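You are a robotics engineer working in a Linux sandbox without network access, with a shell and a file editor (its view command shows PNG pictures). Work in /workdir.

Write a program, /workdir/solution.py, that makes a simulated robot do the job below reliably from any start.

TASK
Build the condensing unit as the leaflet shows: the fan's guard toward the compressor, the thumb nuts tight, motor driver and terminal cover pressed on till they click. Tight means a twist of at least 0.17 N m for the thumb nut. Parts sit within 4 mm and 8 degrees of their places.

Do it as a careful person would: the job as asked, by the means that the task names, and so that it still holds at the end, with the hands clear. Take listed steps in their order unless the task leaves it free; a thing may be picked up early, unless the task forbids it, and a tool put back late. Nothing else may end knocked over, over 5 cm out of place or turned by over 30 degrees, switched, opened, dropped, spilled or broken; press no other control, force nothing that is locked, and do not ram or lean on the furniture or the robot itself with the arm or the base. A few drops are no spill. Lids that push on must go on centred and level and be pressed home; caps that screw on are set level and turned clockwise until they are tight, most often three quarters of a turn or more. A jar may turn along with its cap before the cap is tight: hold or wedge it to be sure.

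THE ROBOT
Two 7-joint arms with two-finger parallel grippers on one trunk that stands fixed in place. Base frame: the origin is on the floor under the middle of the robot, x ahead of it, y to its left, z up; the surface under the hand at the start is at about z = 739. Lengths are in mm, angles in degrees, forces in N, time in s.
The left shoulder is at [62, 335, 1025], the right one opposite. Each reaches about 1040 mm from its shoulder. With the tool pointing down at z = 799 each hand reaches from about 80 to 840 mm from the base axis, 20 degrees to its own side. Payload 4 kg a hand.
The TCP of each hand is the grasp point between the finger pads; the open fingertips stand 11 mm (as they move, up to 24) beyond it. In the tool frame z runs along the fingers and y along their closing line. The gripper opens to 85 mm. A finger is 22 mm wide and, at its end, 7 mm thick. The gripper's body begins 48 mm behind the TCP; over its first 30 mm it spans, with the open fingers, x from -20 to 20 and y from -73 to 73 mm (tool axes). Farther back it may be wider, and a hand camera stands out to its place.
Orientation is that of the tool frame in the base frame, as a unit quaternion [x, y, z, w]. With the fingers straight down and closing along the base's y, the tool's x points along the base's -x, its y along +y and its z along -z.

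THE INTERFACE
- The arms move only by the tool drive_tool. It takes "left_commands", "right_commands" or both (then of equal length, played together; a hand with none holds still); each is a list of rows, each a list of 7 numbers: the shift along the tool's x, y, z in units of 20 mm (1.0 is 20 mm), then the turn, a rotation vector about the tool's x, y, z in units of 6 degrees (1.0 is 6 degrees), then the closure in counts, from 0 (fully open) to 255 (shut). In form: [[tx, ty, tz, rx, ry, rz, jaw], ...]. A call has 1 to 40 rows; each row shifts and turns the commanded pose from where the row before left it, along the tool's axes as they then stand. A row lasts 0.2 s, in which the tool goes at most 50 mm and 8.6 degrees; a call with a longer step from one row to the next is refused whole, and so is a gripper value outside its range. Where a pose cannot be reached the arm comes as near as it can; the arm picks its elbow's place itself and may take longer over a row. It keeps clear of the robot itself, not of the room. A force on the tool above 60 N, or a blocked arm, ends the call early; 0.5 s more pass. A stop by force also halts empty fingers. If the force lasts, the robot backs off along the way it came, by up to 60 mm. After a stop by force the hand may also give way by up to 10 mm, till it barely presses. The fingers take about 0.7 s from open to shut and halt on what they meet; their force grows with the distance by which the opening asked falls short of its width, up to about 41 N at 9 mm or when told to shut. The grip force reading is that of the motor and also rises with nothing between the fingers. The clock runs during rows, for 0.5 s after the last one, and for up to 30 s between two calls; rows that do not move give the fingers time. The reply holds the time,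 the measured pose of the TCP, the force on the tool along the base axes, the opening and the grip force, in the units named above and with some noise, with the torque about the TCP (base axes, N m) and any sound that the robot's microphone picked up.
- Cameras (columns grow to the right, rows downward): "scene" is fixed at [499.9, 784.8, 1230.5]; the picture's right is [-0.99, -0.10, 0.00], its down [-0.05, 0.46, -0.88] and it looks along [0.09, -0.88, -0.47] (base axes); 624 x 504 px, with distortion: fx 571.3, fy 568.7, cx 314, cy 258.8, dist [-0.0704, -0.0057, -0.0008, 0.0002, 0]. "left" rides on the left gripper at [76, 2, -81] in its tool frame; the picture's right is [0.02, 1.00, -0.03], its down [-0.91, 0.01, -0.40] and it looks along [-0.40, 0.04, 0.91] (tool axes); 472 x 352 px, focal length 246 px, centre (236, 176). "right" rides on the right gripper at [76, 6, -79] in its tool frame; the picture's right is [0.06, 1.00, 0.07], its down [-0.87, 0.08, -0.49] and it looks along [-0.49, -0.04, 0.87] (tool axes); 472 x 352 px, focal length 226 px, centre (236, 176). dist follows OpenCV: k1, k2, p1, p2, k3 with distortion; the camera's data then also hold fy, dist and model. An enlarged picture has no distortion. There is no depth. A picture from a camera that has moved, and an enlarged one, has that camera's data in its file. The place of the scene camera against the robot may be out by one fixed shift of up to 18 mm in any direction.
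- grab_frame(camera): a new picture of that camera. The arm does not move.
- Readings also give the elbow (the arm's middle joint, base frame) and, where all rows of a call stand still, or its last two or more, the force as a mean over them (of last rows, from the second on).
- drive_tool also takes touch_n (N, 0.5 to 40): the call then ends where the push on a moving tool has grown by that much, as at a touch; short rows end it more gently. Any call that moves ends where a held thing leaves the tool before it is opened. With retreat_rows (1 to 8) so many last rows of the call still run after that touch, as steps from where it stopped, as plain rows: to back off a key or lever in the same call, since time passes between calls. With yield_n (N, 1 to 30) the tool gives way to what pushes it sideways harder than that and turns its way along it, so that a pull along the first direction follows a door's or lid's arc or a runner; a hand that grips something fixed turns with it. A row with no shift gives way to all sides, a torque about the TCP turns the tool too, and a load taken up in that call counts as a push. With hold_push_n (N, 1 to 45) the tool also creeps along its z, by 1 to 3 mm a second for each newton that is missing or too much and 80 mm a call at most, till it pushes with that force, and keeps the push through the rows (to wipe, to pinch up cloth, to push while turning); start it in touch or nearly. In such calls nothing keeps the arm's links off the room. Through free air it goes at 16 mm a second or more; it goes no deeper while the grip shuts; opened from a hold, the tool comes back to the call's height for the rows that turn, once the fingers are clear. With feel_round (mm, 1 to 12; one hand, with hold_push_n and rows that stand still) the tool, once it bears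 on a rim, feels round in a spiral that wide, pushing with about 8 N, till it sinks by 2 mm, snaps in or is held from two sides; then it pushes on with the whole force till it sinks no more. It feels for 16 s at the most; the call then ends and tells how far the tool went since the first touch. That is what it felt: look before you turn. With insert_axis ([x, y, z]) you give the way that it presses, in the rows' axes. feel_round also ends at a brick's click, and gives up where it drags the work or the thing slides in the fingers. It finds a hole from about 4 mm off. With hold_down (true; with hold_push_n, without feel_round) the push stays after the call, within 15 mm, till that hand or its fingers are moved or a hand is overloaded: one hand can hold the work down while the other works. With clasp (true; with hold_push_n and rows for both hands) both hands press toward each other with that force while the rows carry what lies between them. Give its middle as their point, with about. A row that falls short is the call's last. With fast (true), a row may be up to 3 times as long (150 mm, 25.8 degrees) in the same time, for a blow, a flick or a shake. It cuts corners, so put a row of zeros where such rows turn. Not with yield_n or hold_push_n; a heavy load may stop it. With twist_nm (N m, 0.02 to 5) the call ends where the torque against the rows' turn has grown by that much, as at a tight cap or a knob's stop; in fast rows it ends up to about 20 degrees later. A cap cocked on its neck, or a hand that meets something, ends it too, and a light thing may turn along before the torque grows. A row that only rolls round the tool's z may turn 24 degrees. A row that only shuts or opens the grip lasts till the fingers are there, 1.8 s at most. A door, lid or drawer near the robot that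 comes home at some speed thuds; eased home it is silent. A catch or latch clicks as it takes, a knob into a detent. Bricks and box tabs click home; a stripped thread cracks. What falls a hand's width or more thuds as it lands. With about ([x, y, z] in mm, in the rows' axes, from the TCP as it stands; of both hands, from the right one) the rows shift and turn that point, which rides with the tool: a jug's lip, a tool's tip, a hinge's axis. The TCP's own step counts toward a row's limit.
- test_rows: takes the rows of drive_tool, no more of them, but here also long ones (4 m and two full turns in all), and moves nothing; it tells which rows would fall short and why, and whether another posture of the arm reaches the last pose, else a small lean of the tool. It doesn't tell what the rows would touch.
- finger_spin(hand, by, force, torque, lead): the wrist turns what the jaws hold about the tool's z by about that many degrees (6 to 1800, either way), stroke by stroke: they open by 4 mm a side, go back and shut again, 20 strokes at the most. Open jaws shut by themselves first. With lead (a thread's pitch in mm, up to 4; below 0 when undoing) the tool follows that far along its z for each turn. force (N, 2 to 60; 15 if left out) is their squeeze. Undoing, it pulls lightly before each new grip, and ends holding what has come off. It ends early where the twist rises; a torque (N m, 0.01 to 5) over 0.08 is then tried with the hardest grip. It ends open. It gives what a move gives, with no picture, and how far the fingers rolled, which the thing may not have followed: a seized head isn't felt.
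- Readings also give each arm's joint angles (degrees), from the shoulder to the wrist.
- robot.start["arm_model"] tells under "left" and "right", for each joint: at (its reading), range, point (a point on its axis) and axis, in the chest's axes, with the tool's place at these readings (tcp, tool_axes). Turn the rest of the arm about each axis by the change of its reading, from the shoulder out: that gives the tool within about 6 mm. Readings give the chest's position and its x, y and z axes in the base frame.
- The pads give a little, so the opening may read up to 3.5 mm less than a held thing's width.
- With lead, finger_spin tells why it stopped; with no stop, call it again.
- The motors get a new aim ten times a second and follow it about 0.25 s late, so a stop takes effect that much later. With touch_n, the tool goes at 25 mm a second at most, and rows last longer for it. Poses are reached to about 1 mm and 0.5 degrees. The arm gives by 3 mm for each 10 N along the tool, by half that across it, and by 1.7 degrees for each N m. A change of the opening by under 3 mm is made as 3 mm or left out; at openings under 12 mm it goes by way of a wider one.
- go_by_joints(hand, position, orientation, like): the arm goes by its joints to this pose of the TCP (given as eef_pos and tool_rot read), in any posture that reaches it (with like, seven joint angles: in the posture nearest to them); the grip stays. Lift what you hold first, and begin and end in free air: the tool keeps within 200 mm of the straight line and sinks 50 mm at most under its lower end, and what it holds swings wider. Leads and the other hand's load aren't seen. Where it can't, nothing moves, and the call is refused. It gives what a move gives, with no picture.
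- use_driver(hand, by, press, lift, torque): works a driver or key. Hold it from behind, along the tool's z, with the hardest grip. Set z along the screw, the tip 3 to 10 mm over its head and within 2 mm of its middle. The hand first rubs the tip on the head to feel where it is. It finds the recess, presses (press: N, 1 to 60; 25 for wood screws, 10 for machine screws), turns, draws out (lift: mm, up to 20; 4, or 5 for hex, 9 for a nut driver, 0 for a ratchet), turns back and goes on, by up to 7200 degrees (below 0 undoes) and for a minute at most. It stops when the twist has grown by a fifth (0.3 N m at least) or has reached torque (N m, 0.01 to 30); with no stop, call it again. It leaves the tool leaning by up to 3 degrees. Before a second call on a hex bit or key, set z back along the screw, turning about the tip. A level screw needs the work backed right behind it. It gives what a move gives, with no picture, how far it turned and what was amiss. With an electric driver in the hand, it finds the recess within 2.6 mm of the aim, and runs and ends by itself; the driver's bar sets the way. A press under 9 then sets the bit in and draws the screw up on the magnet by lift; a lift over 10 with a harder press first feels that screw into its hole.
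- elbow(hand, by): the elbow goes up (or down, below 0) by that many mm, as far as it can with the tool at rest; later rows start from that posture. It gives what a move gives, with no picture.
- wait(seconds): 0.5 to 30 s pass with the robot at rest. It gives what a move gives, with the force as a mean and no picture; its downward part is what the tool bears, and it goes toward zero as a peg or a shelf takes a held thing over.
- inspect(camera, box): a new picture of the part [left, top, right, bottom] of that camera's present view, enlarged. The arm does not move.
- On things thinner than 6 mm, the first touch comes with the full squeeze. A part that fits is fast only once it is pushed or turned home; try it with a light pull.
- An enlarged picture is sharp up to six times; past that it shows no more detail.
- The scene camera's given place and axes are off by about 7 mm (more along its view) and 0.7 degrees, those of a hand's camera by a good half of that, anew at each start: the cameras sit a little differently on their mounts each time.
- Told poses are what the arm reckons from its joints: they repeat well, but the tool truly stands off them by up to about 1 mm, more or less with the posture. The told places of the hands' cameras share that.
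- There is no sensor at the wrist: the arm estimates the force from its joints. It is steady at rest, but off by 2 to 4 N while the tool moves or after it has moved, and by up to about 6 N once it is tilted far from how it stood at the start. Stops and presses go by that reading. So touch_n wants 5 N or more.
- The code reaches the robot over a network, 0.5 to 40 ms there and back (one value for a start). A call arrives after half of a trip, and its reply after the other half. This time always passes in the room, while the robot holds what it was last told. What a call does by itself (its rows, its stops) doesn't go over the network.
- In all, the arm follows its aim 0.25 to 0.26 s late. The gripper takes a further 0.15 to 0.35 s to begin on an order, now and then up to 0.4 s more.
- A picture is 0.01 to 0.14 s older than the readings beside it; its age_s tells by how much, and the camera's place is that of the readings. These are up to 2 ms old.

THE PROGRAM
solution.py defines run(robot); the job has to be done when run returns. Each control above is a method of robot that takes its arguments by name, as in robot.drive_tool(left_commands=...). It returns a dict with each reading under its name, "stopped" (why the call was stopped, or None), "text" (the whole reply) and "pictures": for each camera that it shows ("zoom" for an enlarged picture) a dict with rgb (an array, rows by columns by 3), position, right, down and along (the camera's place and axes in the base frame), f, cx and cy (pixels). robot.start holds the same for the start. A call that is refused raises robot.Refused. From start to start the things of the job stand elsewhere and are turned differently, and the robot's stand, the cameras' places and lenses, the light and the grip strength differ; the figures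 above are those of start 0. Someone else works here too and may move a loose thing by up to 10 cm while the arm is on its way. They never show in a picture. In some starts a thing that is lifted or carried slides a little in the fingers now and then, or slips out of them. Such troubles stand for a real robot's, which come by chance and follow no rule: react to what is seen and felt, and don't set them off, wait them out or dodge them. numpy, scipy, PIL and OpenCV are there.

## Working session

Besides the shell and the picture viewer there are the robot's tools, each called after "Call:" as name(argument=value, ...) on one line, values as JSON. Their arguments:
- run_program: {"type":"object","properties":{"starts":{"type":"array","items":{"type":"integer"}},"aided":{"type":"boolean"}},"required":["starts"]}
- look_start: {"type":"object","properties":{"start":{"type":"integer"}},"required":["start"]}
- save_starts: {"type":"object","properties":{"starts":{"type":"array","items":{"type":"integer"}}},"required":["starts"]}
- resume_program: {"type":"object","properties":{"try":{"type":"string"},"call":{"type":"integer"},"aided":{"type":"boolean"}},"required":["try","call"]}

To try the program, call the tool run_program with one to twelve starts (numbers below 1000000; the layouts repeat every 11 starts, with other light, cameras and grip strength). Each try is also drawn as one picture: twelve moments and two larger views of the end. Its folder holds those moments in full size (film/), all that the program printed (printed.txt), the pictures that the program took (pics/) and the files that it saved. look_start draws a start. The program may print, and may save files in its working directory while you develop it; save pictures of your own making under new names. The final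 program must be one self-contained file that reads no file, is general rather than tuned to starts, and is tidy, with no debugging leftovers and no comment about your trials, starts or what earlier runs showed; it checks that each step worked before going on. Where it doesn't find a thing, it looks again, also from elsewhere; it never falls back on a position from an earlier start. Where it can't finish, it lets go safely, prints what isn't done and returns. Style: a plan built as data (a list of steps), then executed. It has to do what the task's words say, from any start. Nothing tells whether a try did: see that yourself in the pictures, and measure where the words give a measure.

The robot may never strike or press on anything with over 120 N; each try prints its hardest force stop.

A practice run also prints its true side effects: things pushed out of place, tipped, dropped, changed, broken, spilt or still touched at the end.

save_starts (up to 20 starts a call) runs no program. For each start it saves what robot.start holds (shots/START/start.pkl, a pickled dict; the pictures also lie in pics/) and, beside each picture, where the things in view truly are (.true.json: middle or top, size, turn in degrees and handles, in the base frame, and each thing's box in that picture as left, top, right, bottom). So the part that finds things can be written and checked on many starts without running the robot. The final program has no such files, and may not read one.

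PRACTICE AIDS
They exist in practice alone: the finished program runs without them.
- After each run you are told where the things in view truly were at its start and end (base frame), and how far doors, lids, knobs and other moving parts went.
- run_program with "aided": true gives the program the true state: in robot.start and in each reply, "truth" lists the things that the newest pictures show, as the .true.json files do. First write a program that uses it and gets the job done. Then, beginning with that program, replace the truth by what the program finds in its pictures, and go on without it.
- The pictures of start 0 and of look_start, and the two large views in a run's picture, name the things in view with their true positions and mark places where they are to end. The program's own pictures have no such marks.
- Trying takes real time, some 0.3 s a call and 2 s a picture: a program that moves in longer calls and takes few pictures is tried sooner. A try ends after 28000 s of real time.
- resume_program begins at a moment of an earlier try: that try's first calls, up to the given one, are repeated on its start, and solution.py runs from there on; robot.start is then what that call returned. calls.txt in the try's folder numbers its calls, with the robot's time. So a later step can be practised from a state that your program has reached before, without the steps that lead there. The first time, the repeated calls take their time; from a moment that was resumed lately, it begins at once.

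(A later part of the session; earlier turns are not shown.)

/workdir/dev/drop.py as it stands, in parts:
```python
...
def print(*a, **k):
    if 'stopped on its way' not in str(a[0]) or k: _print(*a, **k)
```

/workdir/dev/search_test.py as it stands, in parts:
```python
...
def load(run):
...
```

Call:
run_program(starts=[323,324,325,326,327,328,329,330,331,332,333,334])

```text
start 323: the program ran to its end; ended at 1769 s after 616 calls; force stops 0; side effects: none; picture: runs/045_start323/film.png
truly, at the start (base frame, mm): compressor mount middle [554.0, -301.0, 745.0], turned -58.0 degrees; compressor mount middle [534.0, -137.0, 745.0], turned -71.0 degrees; compressor mount middle [606.0, -256.0, 745.0], turned -89.0 degrees; small compressor middle [775.0, -236.0, 795.0], turned -80.0 degrees; guarded fan middle [671.0, 231.0, 784.0], turned -95.0 degrees; finned condenser middle [710.0, 373.0, 810.0], turned 89.0 degrees; small receiver middle [778.0, 307.0, 810.0], turned 67.0 degrees; discharge pipe middle [711.0, 438.0, 765.0], turned 179.0 degrees; liquid pipe middle [651.0, 306.0, 766.0], turned 179.0 degrees; thumb nut middle [583.0, -209.0, 745.0], turned -94.0 degrees; thumb nut middle [537.0, -248.0, 745.0], turned -114.0 degrees; thumb nut middle [577.0, -104.0, 745.0], turned -105.0 degrees; terminal cover middle [635.0, -414.0, 746.0], turned -101.0 degrees; motor driver middle [764.0, -341.0, 762.0], turned 10.0 degrees; base pan middle [752.0, 13.0, 759.0], turned -80.0 degrees; parts board middle [710.0, 368.0, 744.0], turned -91.0 degrees
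truly, at the end (base frame, mm): compressor mount middle [601.0, -40.0, 757.0], turned -15.0 degrees; compressor mount middle [711.0, -58.0, 757.0], turned -147.0 degrees; compressor mount middle [642.0, -144.0, 757.0], turned -105.0 degrees; small compressor middle [649.0, -96.0, 824.0], turned -99.0 degrees; guarded fan middle [679.0, 74.0, 796.0], turned -99.0 degrees; finned condenser middle [685.0, 109.0, 816.0], turned 81.0 degrees; small receiver middle [581.0, 35.0, 816.0], turned 82.0 degrees; discharge pipe middle [704.0, 17.0, 894.0], turned -117.0 degrees; liquid pipe middle [603.0, 76.0, 895.0], turned -117.0 degrees; thumb nut middle [711.0, -59.0, 778.0], turned -87.0 degrees; thumb nut middle [602.0, -41.0, 778.0], turned -41.0 degrees; thumb nut middle [641.0, -144.0, 778.0], turned -96.0 degrees; terminal cover middle [644.0, -91.0, 860.0], turned -41.0 degrees; motor driver middle [550.0, -100.0, 775.0], turned 80.0 degrees; parts board middle [709.0, 368.0, 744.0], turned -91.0 degrees
The condensing unit is built.

start 324: the program ran to its end; ended at 1654 s after 664 calls; force stops 0; side effects: none; picture: runs/045_start324/film.png
truly, at the start (base frame, mm): compressor mount middle [629.0, -245.0, 752.0], turned -69.0 degrees; compressor mount middle [566.0, -268.0, 752.0], turned -98.0 degrees; compressor mount middle [604.0, -350.0, 752.0], turned -105.0 degrees; small compressor middle [729.0, -256.0, 801.0], turned -99.0 degrees; guarded fan middle [810.0, 173.0, 790.0], turned -93.0 degrees; finned condenser middle [680.0, 336.0, 815.0], turned 96.0 degrees; small receiver middle [754.0, 281.0, 815.0], turned -153.0 degrees; discharge pipe middle [674.0, 400.0, 771.0], turned -174.0 degrees; liquid pipe middle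 [632.0, 265.0, 772.0], turned -173.0 degrees; thumb nut middle [506.0, -164.0, 752.0], turned -102.0 degrees; thumb nut middle [537.0, -235.0, 752.0], turned -84.0 degrees; thumb nut middle [543.0, -384.0, 752.0], turned -63.0 degrees; terminal cover middle [654.0, -371.0, 753.0], turned -96.0 degrees; motor driver middle [676.0, -441.0, 769.0], turned 41.0 degrees; base pan middle [738.0, -18.0, 766.0], turned -95.0 degrees; parts board middle [681.0, 332.0, 752.0], turned -84.0 degrees
truly, at the end (base frame, mm): compressor mount middle [719.0, -71.0, 764.0], turned -113.0 degrees; compressor mount middle [636.0, -141.0, 764.0], turned -52.0 degrees; compressor mount middle [617.0, -35.0, 764.0], turned -75.0 degrees; small compressor middle [652.0, -97.0, 829.0], turned -110.0 degrees; guarded fan middle [712.0, 61.0, 802.0], turned -110.0 degrees; finned condenser middle [723.0, 93.0, 821.0], turned 70.0 degrees; small receiver middle [610.0, 41.0, 821.0], turned -152.0 degrees; discharge pipe middle [725.0, 1.0, 897.0], turned -127.0 degrees; liquid pipe middle [639.0, 77.0, 899.0], turned -128.0 degrees; thumb nut middle [718.0, -72.0, 784.0], turned 159.0 degrees; thumb nut middle [636.0, -141.0, 784.0], turned 40.0 degrees; thumb nut middle [617.0, -35.0, 784.0], turned 89.0 degrees; terminal cover middle [648.0, -90.0, 864.0], turned -51.0 degrees; motor driver middle [556.0, -82.0, 781.0], turned 70.0 degrees; parts board middle [681.0, 332.0, 752.0], turned -84.0 degrees
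Trouble with 'set the compressor': the compressor is not where it was.
Trouble with 'set thumb nut 3': the right arm was stopped on its way.
The condensing unit is built.

start 325: the program ran to its end; ended at 1394 s after 561 calls; force stops 0; side effects: none; picture: runs/045_start325/film.png
truly, at the start (base frame, mm): compressor mount middle [658.0, -324.0, 750.0], turned -98.0 degrees; compressor mount middle [553.0, -303.0, 750.0], turned -69.0 degrees; compressor mount middle [592.0, -364.0, 750.0], turned -77.0 degrees; small compressor middle [761.0, -356.0, 799.0], turned -104.0 degrees; guarded fan middle [775.0, 130.0, 788.0], turned -99.0 degrees; finned condenser middle [712.0, 325.0, 813.0], turned 86.0 degrees; small receiver middle [776.0, 258.0, 813.0], turned -69.0 degrees; discharge pipe middle [717.0, 389.0, 769.0], turned 176.0 degrees; liquid pipe middle [653.0, 263.0, 770.0], turned 176.0 degrees; thumb nut middle [514.0, -210.0, 750.0], turned -73.0 degrees; thumb nut middle [484.0, -299.0, 750.0], turned -102.0 degrees; thumb nut middle [523.0, -384.0, 750.0], turned -120.0 degrees; terminal cover middle [474.0, -412.0, 751.0], turned -74.0 degrees; motor driver middle [666.0, -496.0, 767.0], turned -33.0 degrees; leaflet middle [971.0, -476.0, 874.0], turned -103.0 degrees
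truly, at the end (base frame, mm): compressor mount middle [748.0, -159.0, 761.0], turned -85.0 degrees; compressor mount middle [669.0, -232.0, 761.0], turned -57.0 degrees; compressor mount middle [644.0, -127.0, 761.0], turned -76.0 degrees; small compressor middle [683.0, -187.0, 826.0], turned -107.0 degrees; guarded fan middle [734.0, -26.0, 800.0], turned -108.0 degrees; finned condenser middle [745.0, 6.0, 819.0], turned 73.0 degrees; small receiver middle [635.0, -51.0, 819.0], turned -39.0 degrees; discharge pipe middle [751.0, -86.0, 895.0], turned -125.0 degrees; liquid pipe middle [661.0, -14.0, 896.0], turned -125.0 degrees; thumb nut middle [747.0, -159.0, 781.0], turned -136.0 degrees; thumb nut middle [668.0, -232.0, 781.0], turned 86.0 degrees; thumb nut middle [645.0, -127.0, 781.0], turned -72.0 degrees; terminal cover middle [678.0, -181.0, 862.0], turned -8.0 degrees; motor driver middle [587.0, -177.0, 779.0], turned 73.0 degrees; parts board middle [712.0, 321.0, 749.0], turned -94.0 degrees
The condensing unit is built.

start 326: the program ran to its end; ended at 1684 s after 592 calls; force stops 0; side effects: none; picture: runs/045_start326/film.png
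truly, at the start (base frame, mm): compressor mount middle [631.0, -245.0, 754.0], turned -86.0 degrees; compressor mount middle [602.0, -32.0, 754.0], turned -126.0 degrees; compressor mount middle [627.0, -74.0, 754.0], turned -73.0 degrees; small compressor middle [833.0, -124.0, 806.0], turned -54.0 degrees; guarded fan middle [705.0, 345.0, 795.0], turned -74.0 degrees; finned condenser middle [678.0, 525.0, 822.0], turned 75.0 degrees; small receiver middle [730.0, 442.0, 822.0], turned 102.0 degrees; liquid pipe middle [602.0, 473.0, 776.0], turned 165.0 degrees; thumb nut middle [534.0, -83.0, 754.0], turned -78.0 degrees; thumb nut middle [716.0, -78.0, 754.0], turned -119.0 degrees; thumb nut middle [620.0, -146.0, 754.0], turned -81.0 degrees; terminal cover middle [723.0, -275.0, 755.0], turned -118.0 degrees; motor driver middle [824.0, -271.0, 772.0], turned 10.0 degrees; base pan middle [730.0, 138.0, 769.0], turned -83.0 degrees
truly, at the end (base frame, mm): compressor mount middle [589.0, 88.0, 767.0], turned -72.0 degrees; compressor mount middle [704.0, 68.0, 767.0], turned -126.0 degrees; compressor mount middle [631.0, -21.0, 767.0], turned -103.0 degrees; small compressor middle [638.0, 28.0, 836.0], turned -100.0 degrees; guarded fan middle [671.0, 206.0, 808.0], turned -99.0 degrees; finned condenser middle [677.0, 243.0, 828.0], turned 80.0 degrees; small receiver middle [568.0, 166.0, 828.0], turned 42.0 degrees; discharge pipe middle [696.0, 147.0, 910.0], turned -117.0 degrees; liquid pipe middle [590.0, 210.0, 911.0], turned -117.0 degrees; thumb nut middle [630.0, -21.0, 788.0], turned 68.0 degrees; thumb nut middle [703.0, 68.0, 788.0], turned 37.0 degrees; thumb nut middle [590.0, 87.0, 788.0], turned -121.0 degrees; terminal cover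 middle [632.0, 34.0, 874.0], turned -74.0 degrees; motor driver middle [535.0, 26.0, 785.0], turned 80.0 degrees; parts board middle [677.0, 521.0, 753.0], turned -105.0 degrees
The condensing unit is built.

start 327: the program ran to its end; ended at 1486 s after 609 calls; force stops 0; side effects: none; picture: runs/045_start327/film.png
truly, at the start (base frame, mm): compressor mount middle [503.0, -256.0, 741.0], turned -84.0 degrees; compressor mount middle [598.0, -221.0, 741.0], turned -120.0 degrees; compressor mount middle [532.0, -225.0, 741.0], turned -137.0 degrees; small compressor middle [757.0, -272.0, 787.0], turned -85.0 degrees; guarded fan middle [792.0, 213.0, 777.0], turned -94.0 degrees; finned condenser middle [716.0, 393.0, 801.0], turned 55.0 degrees; small receiver middle [735.0, 307.0, 801.0], turned 66.0 degrees; discharge pipe middle [752.0, 442.0, 759.0], turned 145.0 degrees; liquid pipe middle [638.0, 372.0, 760.0], turned 145.0 degrees; thumb nut middle [538.0, -140.0, 741.0], turned -62.0 degrees; thumb nut middle [546.0, -301.0, 741.0], turned -88.0 degrees; thumb nut middle [743.0, -176.0, 741.0], turned -103.0 degrees; terminal cover middle [617.0, -399.0, 742.0], turned -119.0 degrees; motor driver middle [721.0, -391.0, 757.0], turned -15.0 degrees; base pan middle [728.0, 14.0, 754.0], turned -94.0 degrees; parts board middle [714.0, 390.0, 740.0], turned -125.0 degrees
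truly, at the end (base frame, mm): compressor mount middle [614.0, -12.0, 752.0], turned -42.0 degrees; compressor mount middle [708.0, -52.0, 752.0], turned -75.0 degrees; compressor mount middle [627.0, -112.0, 752.0], turned -172.0 degrees; small compressor middle [644.0, -72.0, 814.0], turned -113.0 degrees; guarded fan middle [708.0, 74.0, 788.0], turned -113.0 degrees; finned condenser middle [721.0, 104.0, 806.0], turned 67.0 degrees; small receiver middle [612.0, 61.0, 806.0], turned 2.0 degrees; discharge pipe middle [718.0, 16.0, 878.0], turned -131.0 degrees; liquid pipe middle [640.0, 93.0, 880.0], turned -131.0 degrees; thumb nut middle [626.0, -113.0, 771.0], turned 155.0 degrees; thumb nut middle [614.0, -12.0, 771.0], turned -120.0 degrees; thumb nut middle [708.0, -52.0, 771.0], turned 116.0 degrees; terminal cover middle [641.0, -66.0, 847.0], turned -77.0 degrees; motor driver middle [555.0, -54.0, 768.0], turned 67.0 degrees; parts board middle [714.0, 390.0, 740.0], turned -125.0 degrees
Trouble with 'set mount 3': the right arm was stopped on its way.
The condensing unit is built.

start 328: the program ran to its end; ended at 1830 s after 718 calls; force stops 0; side effects: none; picture: runs/045_start328/film.png
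truly, at the start (base frame, mm): compressor mount middle [484.0, 213.0, 746.0], turned -57.0 degrees; compressor mount middle [587.0, 276.0, 746.0], turned -17.0 degrees; compressor mount middle [544.0, 156.0, 746.0], turned -70.0 degrees; small compressor middle [783.0, 341.0, 795.0], turned -60.0 degrees; guarded fan middle [393.0, 640.0, 784.0], turned -45.0 degrees; finned condenser middle [385.0, 845.0, 809.0], turned 127.0 degrees; small receiver middle [477.0, 836.0, 809.0], turned -141.0 degrees; discharge pipe middle [346.0, 896.0, 765.0], turned -143.0 degrees; liquid pipe middle [380.0, 758.0, 766.0], turned -143.0 degrees; thumb nut middle [695.0, 234.0, 746.0], turned -38.0 degrees; thumb nut middle [605.0, 189.0, 746.0], turned -88.0 degrees; thumb nut middle [606.0, 99.0, 746.0], turned -54.0 degrees; terminal cover middle [652.0, 52.0, 747.0], turned -37.0 degrees; motor driver middle [883.0, 279.0, 763.0], turned 27.0 degrees; base pan middle [523.0, 436.0, 759.0], turned -13.0 degrees
truly, at the end (base frame, mm): compressor mount middle [664.0, 423.0, 758.0], turned -28.0 degrees; compressor mount middle [584.0, 497.0, 758.0], turned -47.0 degrees; compressor mount middle [561.0, 392.0, 758.0], turned -60.0 degrees; small compressor middle [619.0, 434.0, 823.0], turned -13.0 degrees; guarded fan middle [453.0, 472.0, 796.0], turned -12.0 degrees; finned condenser middle [420.0, 480.0, 815.0], turned 167.0 degrees; small receiver middle [486.0, 374.0, 815.0], turned -145.0 degrees; discharge pipe middle [512.0, 494.0, 892.0], turned 150.0 degrees; liquid pipe middle [447.0, 398.0, 893.0], turned 149.0 degrees; thumb nut middle [585.0, 497.0, 778.0], turned -43.0 degrees; thumb nut middle [665.0, 423.0, 778.0], turned 126.0 degrees; thumb nut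 middle [561.0, 391.0, 778.0], turned -142.0 degrees; terminal cover middle [613.0, 429.0, 859.0], turned -37.0 degrees; motor driver middle [616.0, 337.0, 775.0], turned 168.0 degrees; base pan middle [523.0, 436.0, 759.0], turned -13.0 degrees
Trouble with 'set mount 3': the left arm was stopped on its way.
Trouble with 'set the motor driver': the left arm was stopped on its way.
Trouble with 'press the motor driver home': the motor driver did not click.
The condensing unit is built.

start 329: the program ran to its end; ended at 1731 s after 602 calls; force stops 0; side effects: none; picture: runs/045_start329/film.png
truly, at the start (base frame, mm): compressor mount middle [500.0, -182.0, 749.0], turned -94.0 degrees; compressor mount middle [563.0, -372.0, 749.0], turned -94.0 degrees; compressor mount middle [574.0, -415.0, 749.0], turned -78.0 degrees; small compressor middle [694.0, -446.0, 800.0], turned -108.0 degrees; guarded fan middle [738.0, 82.0, 789.0], turned -107.0 degrees; finned condenser middle [726.0, 243.0, 815.0], turned 86.0 degrees; small receiver middle [794.0, 172.0, 815.0], turned 78.0 degrees; discharge pipe middle [731.0, 310.0, 769.0], turned 176.0 degrees; liquid pipe middle [663.0, 177.0, 770.0], turned 176.0 degrees; thumb nut middle [484.0, -534.0, 749.0], turned -130.0 degrees; thumb nut middle [454.0, -356.0, 749.0], turned -78.0 degrees; thumb nut middle [533.0, -437.0, 749.0], turned -99.0 degrees; terminal cover middle [547.0, -309.0, 750.0], turned -129.0 degrees; motor driver middle [610.0, -556.0, 767.0], turned -21.0 degrees
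truly, at the end (base frame, mm): compressor mount middle [668.0, -187.0, 761.0], turned -94.0 degrees; compressor mount middle [764.0, -249.0, 761.0], turned -35.0 degrees; small compressor middle [690.0, -259.0, 830.0], turned -124.0 degrees; guarded fan middle [790.0, -111.0, 802.0], turned -123.0 degrees; finned condenser middle [810.0, -82.0, 822.0], turned 57.0 degrees; small receiver middle [680.0, -107.0, 822.0], turned 107.0 degrees; discharge pipe middle [790.0, -176.0, 902.0], turned -141.0 degrees; liquid pipe middle [719.0, -76.0, 903.0], turned -142.0 degrees; thumb nut middle [669.0, -187.0, 782.0], turned -103.0 degrees; thumb nut middle [764.0, -249.0, 782.0], turned -163.0 degrees; terminal cover middle [687.0, -252.0, 867.0], turned -114.0 degrees; motor driver middle [595.0, -220.0, 779.0], turned 57.0 degrees
The condensing unit is built.

start 330: the program ran to its end; ended at 1565 s after 619 calls; force stops 0; side effects: none; picture: runs/045_start330/film.png
truly, at the start (base frame, mm): compressor mount middle [553.0, -300.0, 746.0], turned -79.0 degrees; compressor mount middle [604.0, -345.0, 746.0], turned -85.0 degrees; compressor mount middle [514.0, -421.0, 746.0], turned -91.0 degrees; small compressor middle [696.0, -388.0, 792.0], turned -118.0 degrees; guarded fan middle [699.0, 115.0, 782.0], turned -120.0 degrees; finned condenser middle [689.0, 255.0, 806.0], turned 88.0 degrees; small receiver middle [751.0, 195.0, 806.0], turned -68.0 degrees; discharge pipe middle [691.0, 315.0, 764.0], turned 178.0 degrees; liquid pipe middle [636.0, 195.0, 765.0], turned 178.0 degrees; thumb nut middle [481.0, -259.0, 746.0], turned -94.0 degrees; thumb nut middle [607.0, -547.0, 746.0], turned -70.0 degrees; thumb nut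 middle [555.0, -381.0, 746.0], turned -90.0 degrees; terminal cover middle [498.0, -304.0, 747.0], turned -121.0 degrees; motor driver middle [707.0, -522.0, 762.0], turned -25.0 degrees
truly, at the end (base frame, mm): compressor mount middle [695.0, -238.0, 758.0], turned -83.0 degrees; compressor mount middle [749.0, -153.0, 758.0], turned -38.0 degrees; compressor mount middle [647.0, -149.0, 758.0], turned -77.0 degrees; small compressor middle [696.0, -195.0, 819.0], turned -92.0 degrees; guarded fan middle [705.0, -36.0, 793.0], turned -92.0 degrees; finned condenser middle [706.0, -4.0, 811.0], turned 88.0 degrees; small receiver middle [620.0, -83.0, 811.0], turned -52.0 degrees; discharge pipe middle [733.0, -86.0, 883.0], turned 70.0 degrees; liquid pipe middle [634.0, -43.0, 884.0], turned 70.0 degrees; thumb nut middle [748.0, -153.0, 776.0], turned -93.0 degrees; thumb nut middle [647.0, -149.0, 776.0], turned -158.0 degrees; thumb nut middle [695.0, -239.0, 776.0], turned 102.0 degrees; terminal cover middle [691.0, -191.0, 852.0], turned -61.0 degrees; motor driver middle [607.0, -209.0, 774.0], turned 88.0 degrees
Trouble with 'set mount 2': the mount has slipped or met something.
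The condensing unit is built.

start 331: the program ran to its end; ended at 1853 s after 710 calls; force stops 0; side effects: none; picture: runs/045_start331/film.png
truly, at the start (base frame, mm): compressor mount middle [699.0, -69.0, 742.0], turned -41.0 degrees; compressor mount middle [750.0, -162.0, 742.0], turned -111.0 degrees; compressor mount middle [611.0, -159.0, 742.0], turned -110.0 degrees; small compressor middle [879.0, -108.0, 791.0], turned -62.0 degrees; guarded fan middle [653.0, 343.0, 781.0], turned -78.0 degrees; finned condenser middle [606.0, 511.0, 806.0], turned 89.0 degrees; small receiver middle [674.0, 448.0, 806.0], turned -68.0 degrees; discharge pipe middle [608.0, 575.0, 762.0], turned 179.0 degrees; liquid pipe middle [550.0, 446.0, 763.0], turned 179.0 degrees; thumb nut middle [685.0, -131.0, 742.0], turned -90.0 degrees; thumb nut middle [556.0, -6.0, 742.0], turned -91.0 degrees; thumb nut middle [627.0, -247.0, 742.0], turned -97.0 degrees; terminal cover middle [697.0, -214.0, 743.0], turned -95.0 degrees; motor driver middle [929.0, -252.0, 759.0], turned 13.0 degrees; base pan middle [766.0, 165.0, 756.0], turned -127.0 degrees; parts board middle [606.0, 507.0, 742.0], turned -91.0 degrees
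truly, at the end (base frame, mm): compressor mount middle [734.0, 101.0, 754.0], turned -33.0 degrees; compressor mount middle [657.0, 177.0, 754.0], turned -104.0 degrees; compressor mount middle [631.0, 72.0, 754.0], turned -102.0 degrees; small compressor middle [663.0, 106.0, 819.0], turned -135.0 degrees; guarded fan middle [783.0, 223.0, 793.0], turned -135.0 degrees; finned condenser middle [807.0, 248.0, 812.0], turned 45.0 degrees; small receiver middle [684.0, 247.0, 812.0], turned -37.0 degrees; discharge pipe middle [770.0, 164.0, 888.0], turned -153.0 degrees; liquid pipe middle [725.0, 269.0, 889.0], turned -152.0 degrees; thumb nut middle [630.0, 72.0, 774.0], turned -116.0 degrees; thumb nut middle [734.0, 100.0, 774.0], turned -132.0 degrees; terminal cover middle [662.0, 114.0, 855.0], turned -114.0 degrees; motor driver middle [583.0, 159.0, 772.0], turned 45.0 degrees; parts board middle [606.0, 507.0, 742.0], turned -91.0 degrees
Trouble with 'set mount 2': the fingers did not get hold of the mount.
Trouble with 'set the terminal cover': the right arm was stopped on its way.
The condensing unit is built.

start 332: the program ran to its end; ended at 1532 s after 599 calls; force stops 0; side effects: none; picture: runs/045_start332/film.png
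truly, at the start (base frame, mm): compressor mount middle [600.0, -98.0, 743.0], turned -90.0 degrees; compressor mount middle [643.0, -213.0, 743.0], turned -92.0 degrees; compressor mount middle [650.0, -422.0, 743.0], turned -136.0 degrees; small compressor middle [763.0, -293.0, 791.0], turned -72.0 degrees; guarded fan middle [848.0, 171.0, 780.0], turned -76.0 degrees; finned condenser middle [652.0, 307.0, 805.0], turned 84.0 degrees; small receiver middle [712.0, 240.0, 805.0], turned 63.0 degrees; discharge pipe middle [659.0, 370.0, 762.0], turned 174.0 degrees; liquid pipe middle [592.0, 248.0, 763.0], turned 174.0 degrees; thumb nut middle [538.0, -136.0, 743.0], turned -56.0 degrees; thumb nut middle [523.0, -239.0, 743.0], turned -75.0 degrees; thumb nut middle [483.0, -389.0, 743.0], turned -126.0 degrees; terminal cover middle [606.0, -403.0, 744.0], turned -89.0 degrees; motor driver middle [780.0, -428.0, 760.0], turned 15.0 degrees; parts board middle [652.0, 304.0, 743.0], turned -96.0 degrees; base pan middle [764.0, -47.0, 756.0], turned -82.0 degrees
truly, at the end (base frame, mm): compressor mount middle [620.0, -116.0, 755.0], turned -135.0 degrees; compressor mount middle [703.0, -52.0, 755.0], turned -77.0 degrees; compressor mount middle [604.0, -11.0, 755.0], turned -122.0 degrees; small compressor middle [637.0, -73.0, 818.0], turned -113.0 degrees; guarded fan middle [702.0, 77.0, 792.0], turned -113.0 degrees; finned condenser middle [715.0, 109.0, 811.0], turned 67.0 degrees; small receiver middle [603.0, 63.0, 811.0], turned 79.0 degrees; discharge pipe middle [712.0, 19.0, 885.0], turned -130.0 degrees; liquid pipe middle [632.0, 97.0, 886.0], turned -130.0 degrees; thumb nut middle [703.0, -52.0, 774.0], turned -50.0 degrees; thumb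 nut middle [619.0, -116.0, 774.0], turned 32.0 degrees; thumb nut middle [605.0, -12.0, 774.0], turned 74.0 degrees; terminal cover middle [633.0, -67.0, 853.0], turned -30.0 degrees; motor driver middle [544.0, -55.0, 772.0], turned 67.0 degrees; parts board middle [652.0, 304.0, 743.0], turned -96.0 degrees
Trouble with 'set the compressor': the compressor is not where it was.
The condensing unit is built.

start 333: the program ran to its end; ended at 1482 s after 586 calls; force stops 0; side effects: none; picture: runs/045_start333/film.png
truly, at the start (base frame, mm): compressor mount middle [569.0, 12.0, 753.0], turned -56.0 degrees; compressor mount middle [632.0, -164.0, 753.0], turned -92.0 degrees; compressor mount middle [679.0, -150.0, 753.0], turned -51.0 degrees; small compressor middle [828.0, -114.0, 799.0], turned -91.0 degrees; guarded fan middle [666.0, 349.0, 789.0], turned -96.0 degrees; finned condenser middle [677.0, 495.0, 812.0], turned 79.0 degrees; small receiver middle [728.0, 427.0, 812.0], turned 65.0 degrees; discharge pipe middle [688.0, 554.0, 771.0], turned 169.0 degrees; liquid pipe middle [615.0, 445.0, 772.0], turned 169.0 degrees; thumb nut middle [540.0, -52.0, 753.0], turned -64.0 degrees; thumb nut middle [580.0, -51.0, 753.0], turned -62.0 degrees; thumb nut middle [556.0, -150.0, 753.0], turned -48.0 degrees; terminal cover middle [691.0, -195.0, 754.0], turned -91.0 degrees; motor driver middle [903.0, -262.0, 769.0], turned -37.0 degrees; base pan middle [684.0, 140.0, 766.0], turned -80.0 degrees; parts board middle [676.0, 492.0, 753.0], turned -101.0 degrees
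truly, at the end (base frame, mm): compressor mount middle [726.0, 102.0, 764.0], turned -47.0 degrees; compressor mount middle [625.0, 94.0, 764.0], turned -74.0 degrees; compressor mount middle [682.0, 13.0, 764.0], turned 3.0 degrees; small compressor middle [679.0, 56.0, 825.0], turned -86.0 degrees; guarded fan middle [669.0, 212.0, 800.0], turned -85.0 degrees; finned condenser middle [667.0, 243.0, 817.0], turned 94.0 degrees; small receiver middle [592.0, 156.0, 817.0], turned -9.0 degrees; discharge pipe middle [704.0, 166.0, 888.0], turned 76.0 degrees; liquid pipe middle [602.0, 197.0, 889.0], turned 77.0 degrees; thumb nut middle [682.0, 12.0, 783.0], turned -88.0 degrees; thumb nut middle [725.0, 102.0, 783.0], turned -121.0 degrees; thumb nut middle [626.0, 94.0, 783.0], turned -139.0 degrees; terminal cover middle [673.0, 60.0, 857.0], turned -46.0 degrees; motor driver middle [593.0, 31.0, 780.0], turned 94.0 degrees; parts board middle [676.0, 492.0, 753.0], turned -101.0 degrees
The condensing unit is built.

start 334: the program ran to its end; ended at 1634 s after 592 calls; force stops 0; side effects: none; picture: runs/045_start334/film.png
truly, at the start (base frame, mm): compressor mount middle [554.0, -301.0, 745.0], turned -58.0 degrees; compressor mount middle [534.0, -137.0, 745.0], turned -71.0 degrees; compressor mount middle [606.0, -256.0, 745.0], turned -89.0 degrees; small compressor middle [775.0, -236.0, 795.0], turned -80.0 degrees; guarded fan middle [671.0, 231.0, 784.0], turned -95.0 degrees; finned condenser middle [710.0, 373.0, 810.0], turned 89.0 degrees; small receiver middle [778.0, 307.0, 810.0], turned 67.0 degrees; discharge pipe middle [711.0, 438.0, 765.0], turned 179.0 degrees; liquid pipe middle [651.0, 306.0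, 766.0], turned 179.0 degrees; thumb nut middle [583.0, -209.0, 745.0], turned -94.0 degrees; thumb nut middle [537.0, -248.0, 745.0], turned -114.0 degrees; thumb nut middle [577.0, -104.0, 745.0], turned -105.0 degrees; terminal cover middle [635.0, -414.0, 746.0], turned -101.0 degrees; motor driver middle [764.0, -341.0, 762.0], turned 10.0 degrees; base pan middle [752.0, 13.0, 759.0], turned -80.0 degrees; parts board middle [710.0, 368.0, 744.0], turned -91.0 degrees
truly, at the end (base frame, mm): compressor mount middle [602.0, -40.0, 757.0], turned -15.0 degrees; compressor mount middle [712.0, -59.0, 757.0], turned -147.0 degrees; compressor mount middle [641.0, -144.0, 757.0], turned -106.0 degrees; small compressor middle [650.0, -97.0, 824.0], turned -100.0 degrees; guarded fan middle [682.0, 72.0, 796.0], turned -100.0 degrees; finned condenser middle [688.0, 107.0, 816.0], turned 80.0 degrees; small receiver middle [583.0, 35.0, 816.0], turned 83.0 degrees; discharge pipe middle [707.0, 15.0, 894.0], turned 63.0 degrees; liquid pipe middle [605.0, 76.0, 895.0], turned -118.0 degrees; thumb nut middle [712.0, -60.0, 778.0], turned -81.0 degrees; thumb nut middle [603.0, -41.0, 778.0], turned -27.0 degrees; thumb nut middle [641.0, -144.0, 778.0], turned -94.0 degrees; terminal cover middle [645.0, -91.0, 860.0], turned -43.0 degrees; motor driver middle [550.0, -99.0, 775.0], turned 80.0 degrees; parts board middle [709.0, 368.0, 744.0], turned -91.0 degrees
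The condensing unit is built.
```

View /workdir/runs/045_start329/film.png

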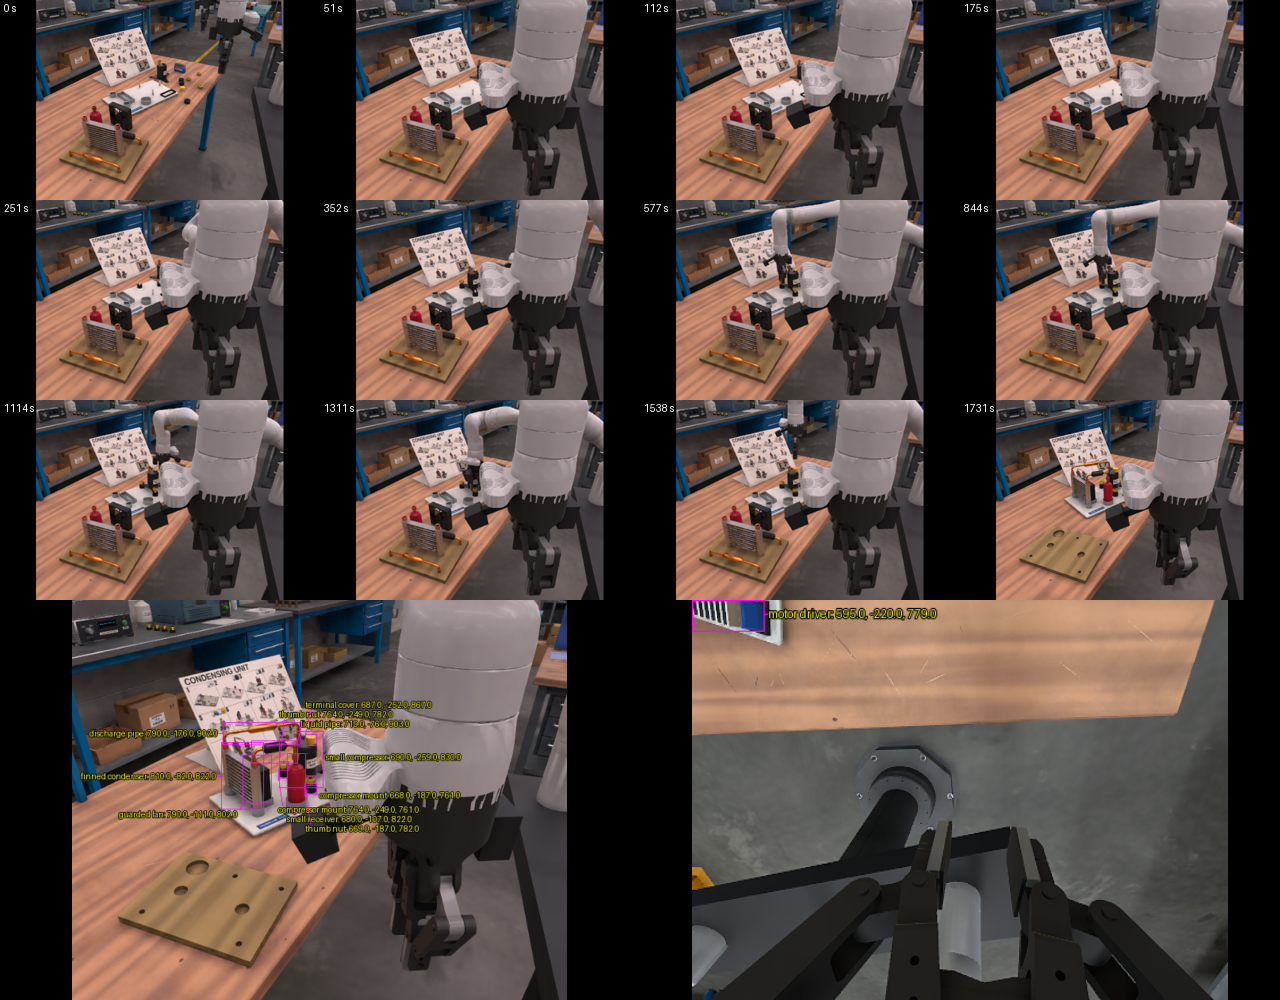

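```bash
cd /workdir && ls runs/045_start328 && ls runs/045_start328/pics | wc -l && ls runs/045_start328/film && grep -n "" runs/045_start328/calls.txt | sed -n 1,6p | cut -c1-300; grep -n -i "click\|snap\|thud\|crack" runs/045_start328/calls.txt | cut -c1-250 | head -20; cat dev/pics.py
```

```text
calls.txt
film
film.png
pics
printed.txt
solution.py
526
00_0s.png
01_67s.png
02_116s.png
03_169s.png
04_266s.png
05_376s.png
06_551s.png
07_794s.png
08_1139s.png
09_1335s.png
10_1580s.png
11_1830s.png
1:1 0.0 s grab_frame
2:2 0.0 s grab_frame
3:3 8.1 s go_by_joints
4:4 15.4 s go_by_joints
5:5 20.4 s drive_tool
6:6 20.4 s inspect
import sys,glob,cv2,numpy as np,json
run=glob.glob(f'/workdir/runs/{sys.argv[1]}*')[0]
calls=[int(l.split()[0]) for l in open(run+'/calls.txt') if 'inspect' in l]
fs=sorted(glob.glob(run+'/pics/*_zoom.png'),key=lambda f:int(f.split('/')[-1].split('_')[0]))
print(len(calls),len(fs))
ims=[]
for a in sys.argv[2:]:
    k=int(np.argmin(np.abs(np.array(calls)-int(a)))); im=cv2.imread(fs[k]); im=(255*(im/255)**.7).astype(np.uint8); cv2.putText(im,str(calls[k]),(5,15),0,.5,(0,0,255)); ims.append(im)
    j=json.load(open(fs[k][:-3]+'json')); print(calls[k],j.get('position'),j.get('along'))
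c=min(len(ims),3 if len(ims)<=9 else 4)
while len(ims)%c: ims.append(ims[0]*0)
cv2.imwrite('/workdir/view/s.png',np.vstack([np.hstack(ims[i:i+c]) for i in range(0,len(ims),c)]))
```

```bash
cd /workdir && for s in 329 331 328; do echo == $s; python3 - <<EOF
rows=[l.split() for l in open('runs/045_start$s/calls.txt')]
t0=0
out=[]
for r in rows:
    t=float(r[1])
    if t-t0>17: out.append((int(r[0]),round(t-t0)))
    t0=t
print(out)
EOF
done; for s in 324 327 328 330 331 332; do echo == $s; grep -v -E "^[0-9]+ [0-9.]+ s [a-z_]+$" runs/045_start$s/calls.txt | cut -c1-170 | grep -v -i "touch\|grown" | head -12; done; cmp solution.py runs/045_start328/solution.py && echo same
```

```text
== 329
[(448, 18)]
== 331
[(414, 17), (420, 18)]
== 328
[(100, 22), (303, 17), (385, 18), (486, 17), (514, 34), (526, 38)]
== 324
== 327
== 328
== 330
== 331
== 332
same
```

```bash
cd /workdir && for s in 329 331 328; do echo == $s; python3 - <<EOF
rows=[l.split() for l in open('runs/045_start$s/calls.txt')]
t0=0
out=[]
for r in rows:
    t=float(r[1])
    if t-t0>9: out.append((int(r[0]),r[3][0],round(t-t0)))
    t0=t
print(' '.join(f'{a}{b}{c}' for a,b,c in out))
EOF
done
```

```text
== 329
20d14 33d11 47d10 135d10 203d14 204d14 205d13 211d15 212d14 213d14 219d14 220d15 221d14 227d15 228d14 229d14 235d15 236d14 237d14 243d15 244d14 245d14 251d14 252d14 253d14 259d14 260d15 261d14 267d15 268d14 269d14 275d14 276d15 277d13 283d14 284d14 285d14 291d15 292d14 293d15 306d15 312d14 318d14 324d15 330d15 336d15 342d14 348d14 354d15 360d16 366d15 372d15 388d12 394d13 400d13 406d13 412d13 418d13 424d14 430d14 436d14 442d14 448d18 550d9 551d10 576d10 585d9
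== 331
21d15 34d17 53d10 127d15 139d15 174d10 186d10 187d9 205d9 241d10 265d16 271d16 277d16 283d16 289d16 295d16 301d16 307d16 313d16 319d17 325d16 331d17 337d16 354d14 360d15 366d15 372d15 378d16 384d15 390d15 396d16 402d15 408d15 414d17 420d18 437d13 443d13 449d13 455d13 461d13 467d13 473d14 479d13 485d14 491d15 497d15 503d14 550d9 556d15
== 328
17d16 45d10 100d22 159d17 243d14 249d15 255d14 261d15 267d15 273d14 279d14 285d14 291d15 297d15 303d17 309d17 325d14 331d15 337d15 343d15 349d15 355d15 361d15 367d15 373d15 379d14 385d18 391d15 397d16 403d16 420d14 426d15 432d15 438d15 444d15 450d16 456d15 462d16 468d15 474d16 480d16 486d17 495d9 514d34 526d38 529d10 550d10 558d9 694d9
```

```bash
cd /workdir && python3 dev/pics.py 045_start329 297 376 452 && cp view/s.png view/a.png && python3 dev/pics.py 045_start331 341 424 507 && cp view/s.png view/b.png && python3 -c "
import cv2,numpy as np
cv2.imwrite('view/nuts.png',np.vstack([cv2.imread('view/a.png'),cv2.imread('view/b.png')]))" && sed -n 492,600p runs/045_start328/calls.txt | awk '{printf "%s:%s:%s ", $1,int($2),substr($4,1,1)}'; echo; cmp solution.py dev/final_v5.py && echo "solution = v5"
```

```text
204 204
297 [826.3, -199.2, 882.8] [-0.4184, -0.2538, -0.8721]
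376 [644.6, -377.8, 883.2] [0.1617, 0.4571, -0.8746]
452 [594.8, -157.9, 882.8] [0.428, -0.2363, -0.8723]
239 239
341 [810.6, 126.9, 875.2] [-0.4563, -0.209, -0.865]
424 [588.3, 1.9, 875.3] [0.2049, 0.4594, -0.8642]
507 [596.5, 231.0, 875.6] [0.4037, -0.2979, -0.8651]
492:1334:d 493:1335:d 494:1339:g 495:1348:d 496:1351:d 497:1351:i 498:1353:d 499:1355:d 500:1356:d 501:1358:d 502:1358:i 503:1362:d 504:1363:d 505:1372:d 506:1374:d 507:1374:i 508:1379:d 509:1379:i 510:1384:d 511:1384:i 512:1389:d 513:1389:i 514:1424:d 515:1424:i 516:1428:d 517:1428:i 518:1431:d 519:1431:i 520:1437:d 521:1437:i 522:1442:d 523:1442:i 524:1447:d 525:1447:i 526:1485:d 527:1485:d 528:1489:g 529:1499:d 530:1499:i 531:1501:d 532:1503:d 533:1504:d 534:1505:d 535:1505:i 536:1512:d 537:1512:i 538:1515:d 539:1517:d 540:1518:d 541:1520:d 542:1520:i 543:1526:d 544:1526:i 545:1527:d 546:1529:d 547:1530:d 548:1532:d 549:1532:i 550:1542:d 551:1543:d 552:1543:i 553:1545:d 554:1548:d 555:1549:d 556:1551:d 557:1551:i 558:1560:d 559:1561:d 560:1561:i 561:1563:d 562:1565:d 563:1566:d 564:1567:d 565:1567:i 566:1572:d 567:1572:i 568:1573:i 569:1575:d 570:1577:d 571:1578:d 572:1580:d 573:1580:i 574:1583:d 575:1583:i 576:1585:d 577:1586:d 578:1589:d 579:1589:d 580:1592:d 581:1593:d 582:1594:d 583:1596:d 584:1597:d 585:1598:d 586:1605:d 587:1605:i 588:1605:i 589:1613:d 590:1613:i 591:1615:d 592:1616:d 593:1618:d 594:1619:d 595:1622:d 596:1622:d 597:1623:d 598:1626:d 599:1627:d 600:1628:d 
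solution = v5
```

View /workdir/view/nuts.png

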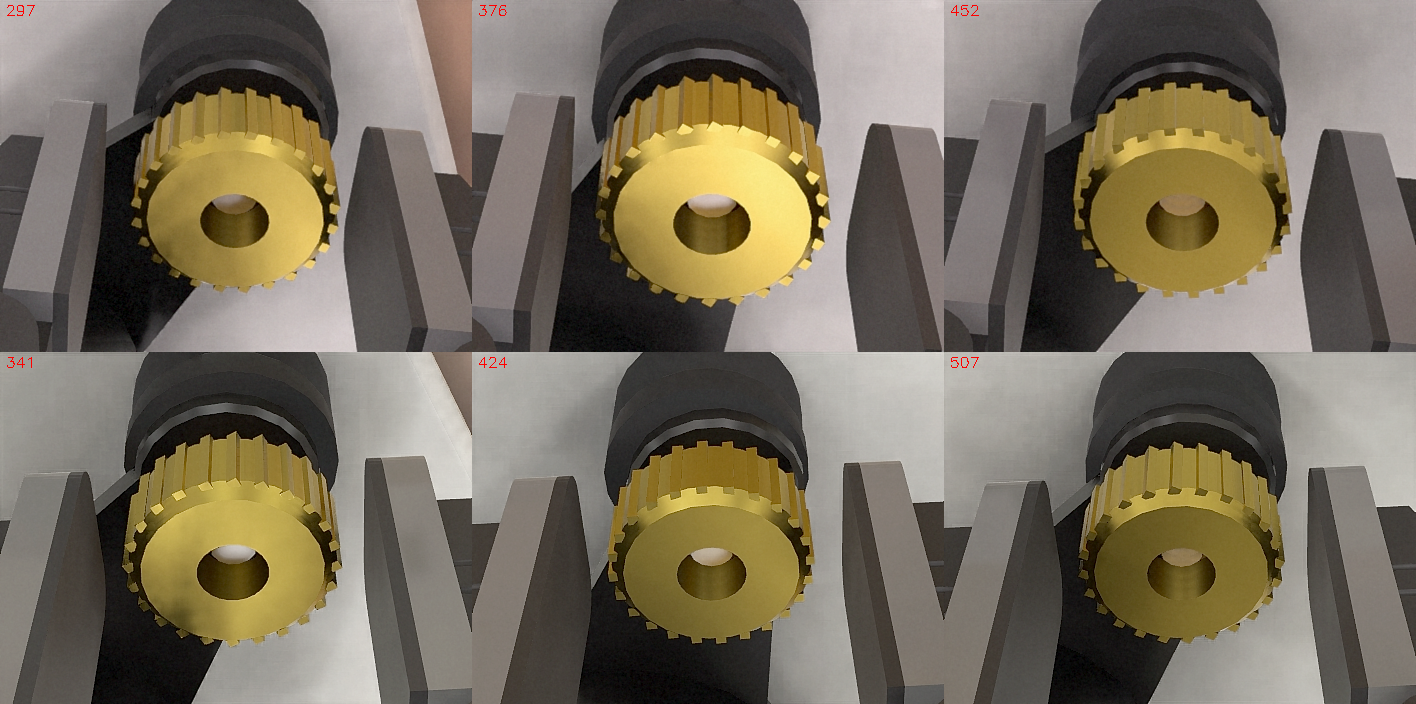

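```bash
cd /workdir && sed -n 600,622p runs/045_start328/calls.txt | awk '{printf "%s:%s:%s ", $1,int($2),substr($4,1,1)}'; echo; python3 dev/pics.py 045_start328 502 507 511 523 543 561 573 575 590 >/dev/null; cp view/s.png view/d328.png
python3 - <<'EOF'
import glob,json,numpy as np,cv2
ims=[]
for s in range(323,335):
    run=f'runs/045_start{s}'
    calls=[int(l.split()[0]) for l in open(run+'/calls.txt') if 'inspect' in l]
    fs=sorted(glob.glob(run+'/pics/*_zoom.png'),key=lambda f:int(f.split('/')[-1].split('_')[0]))
    js=[json.load(open(f[:-3]+'json')) for f in fs]
    rz=[j['right'][2] for j in js]
    for k in range(1,len(fs)-1):
        if abs(rz[k-1]-rz[k+1])>0.65 and abs(rz[k]-(rz[k-1]+rz[k+1])/2)<0.1:
            print(s,calls[k])
            im=cv2.imread(fs[k]); im=(255*(im/255)**.7).astype(np.uint8); cv2.putText(im,f'{s}:{calls[k]}',(5,20),0,.7,(0,0,255),2); ims.append(cv2.resize(im,None,fx=.75,fy=.75))
while len(ims)%4: ims.append(ims[0]*0)
cv2.imwrite('view/ex.png',np.vstack([np.hstack(ims[i:i+4]) for i in range(0,len(ims),4)]))
EOF
```

```text
600:1628:d 601:1633:d 602:1633:i 603:1635:d 604:1636:d 605:1638:d 606:1639:d 607:1639:i 608:1645:d 609:1645:i 610:1647:d 611:1647:i 612:1649:d 613:1651:d 614:1652:d 615:1654:d 616:1656:d 617:1656:i 618:1660:d 619:1660:i 620:1662:d 621:1663:d 622:1666:d 
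324 144
324 215
327 132
328 97
328 156
328 511
328 523
330 110
330 117
331 124
331 136
331 553
332 147
```

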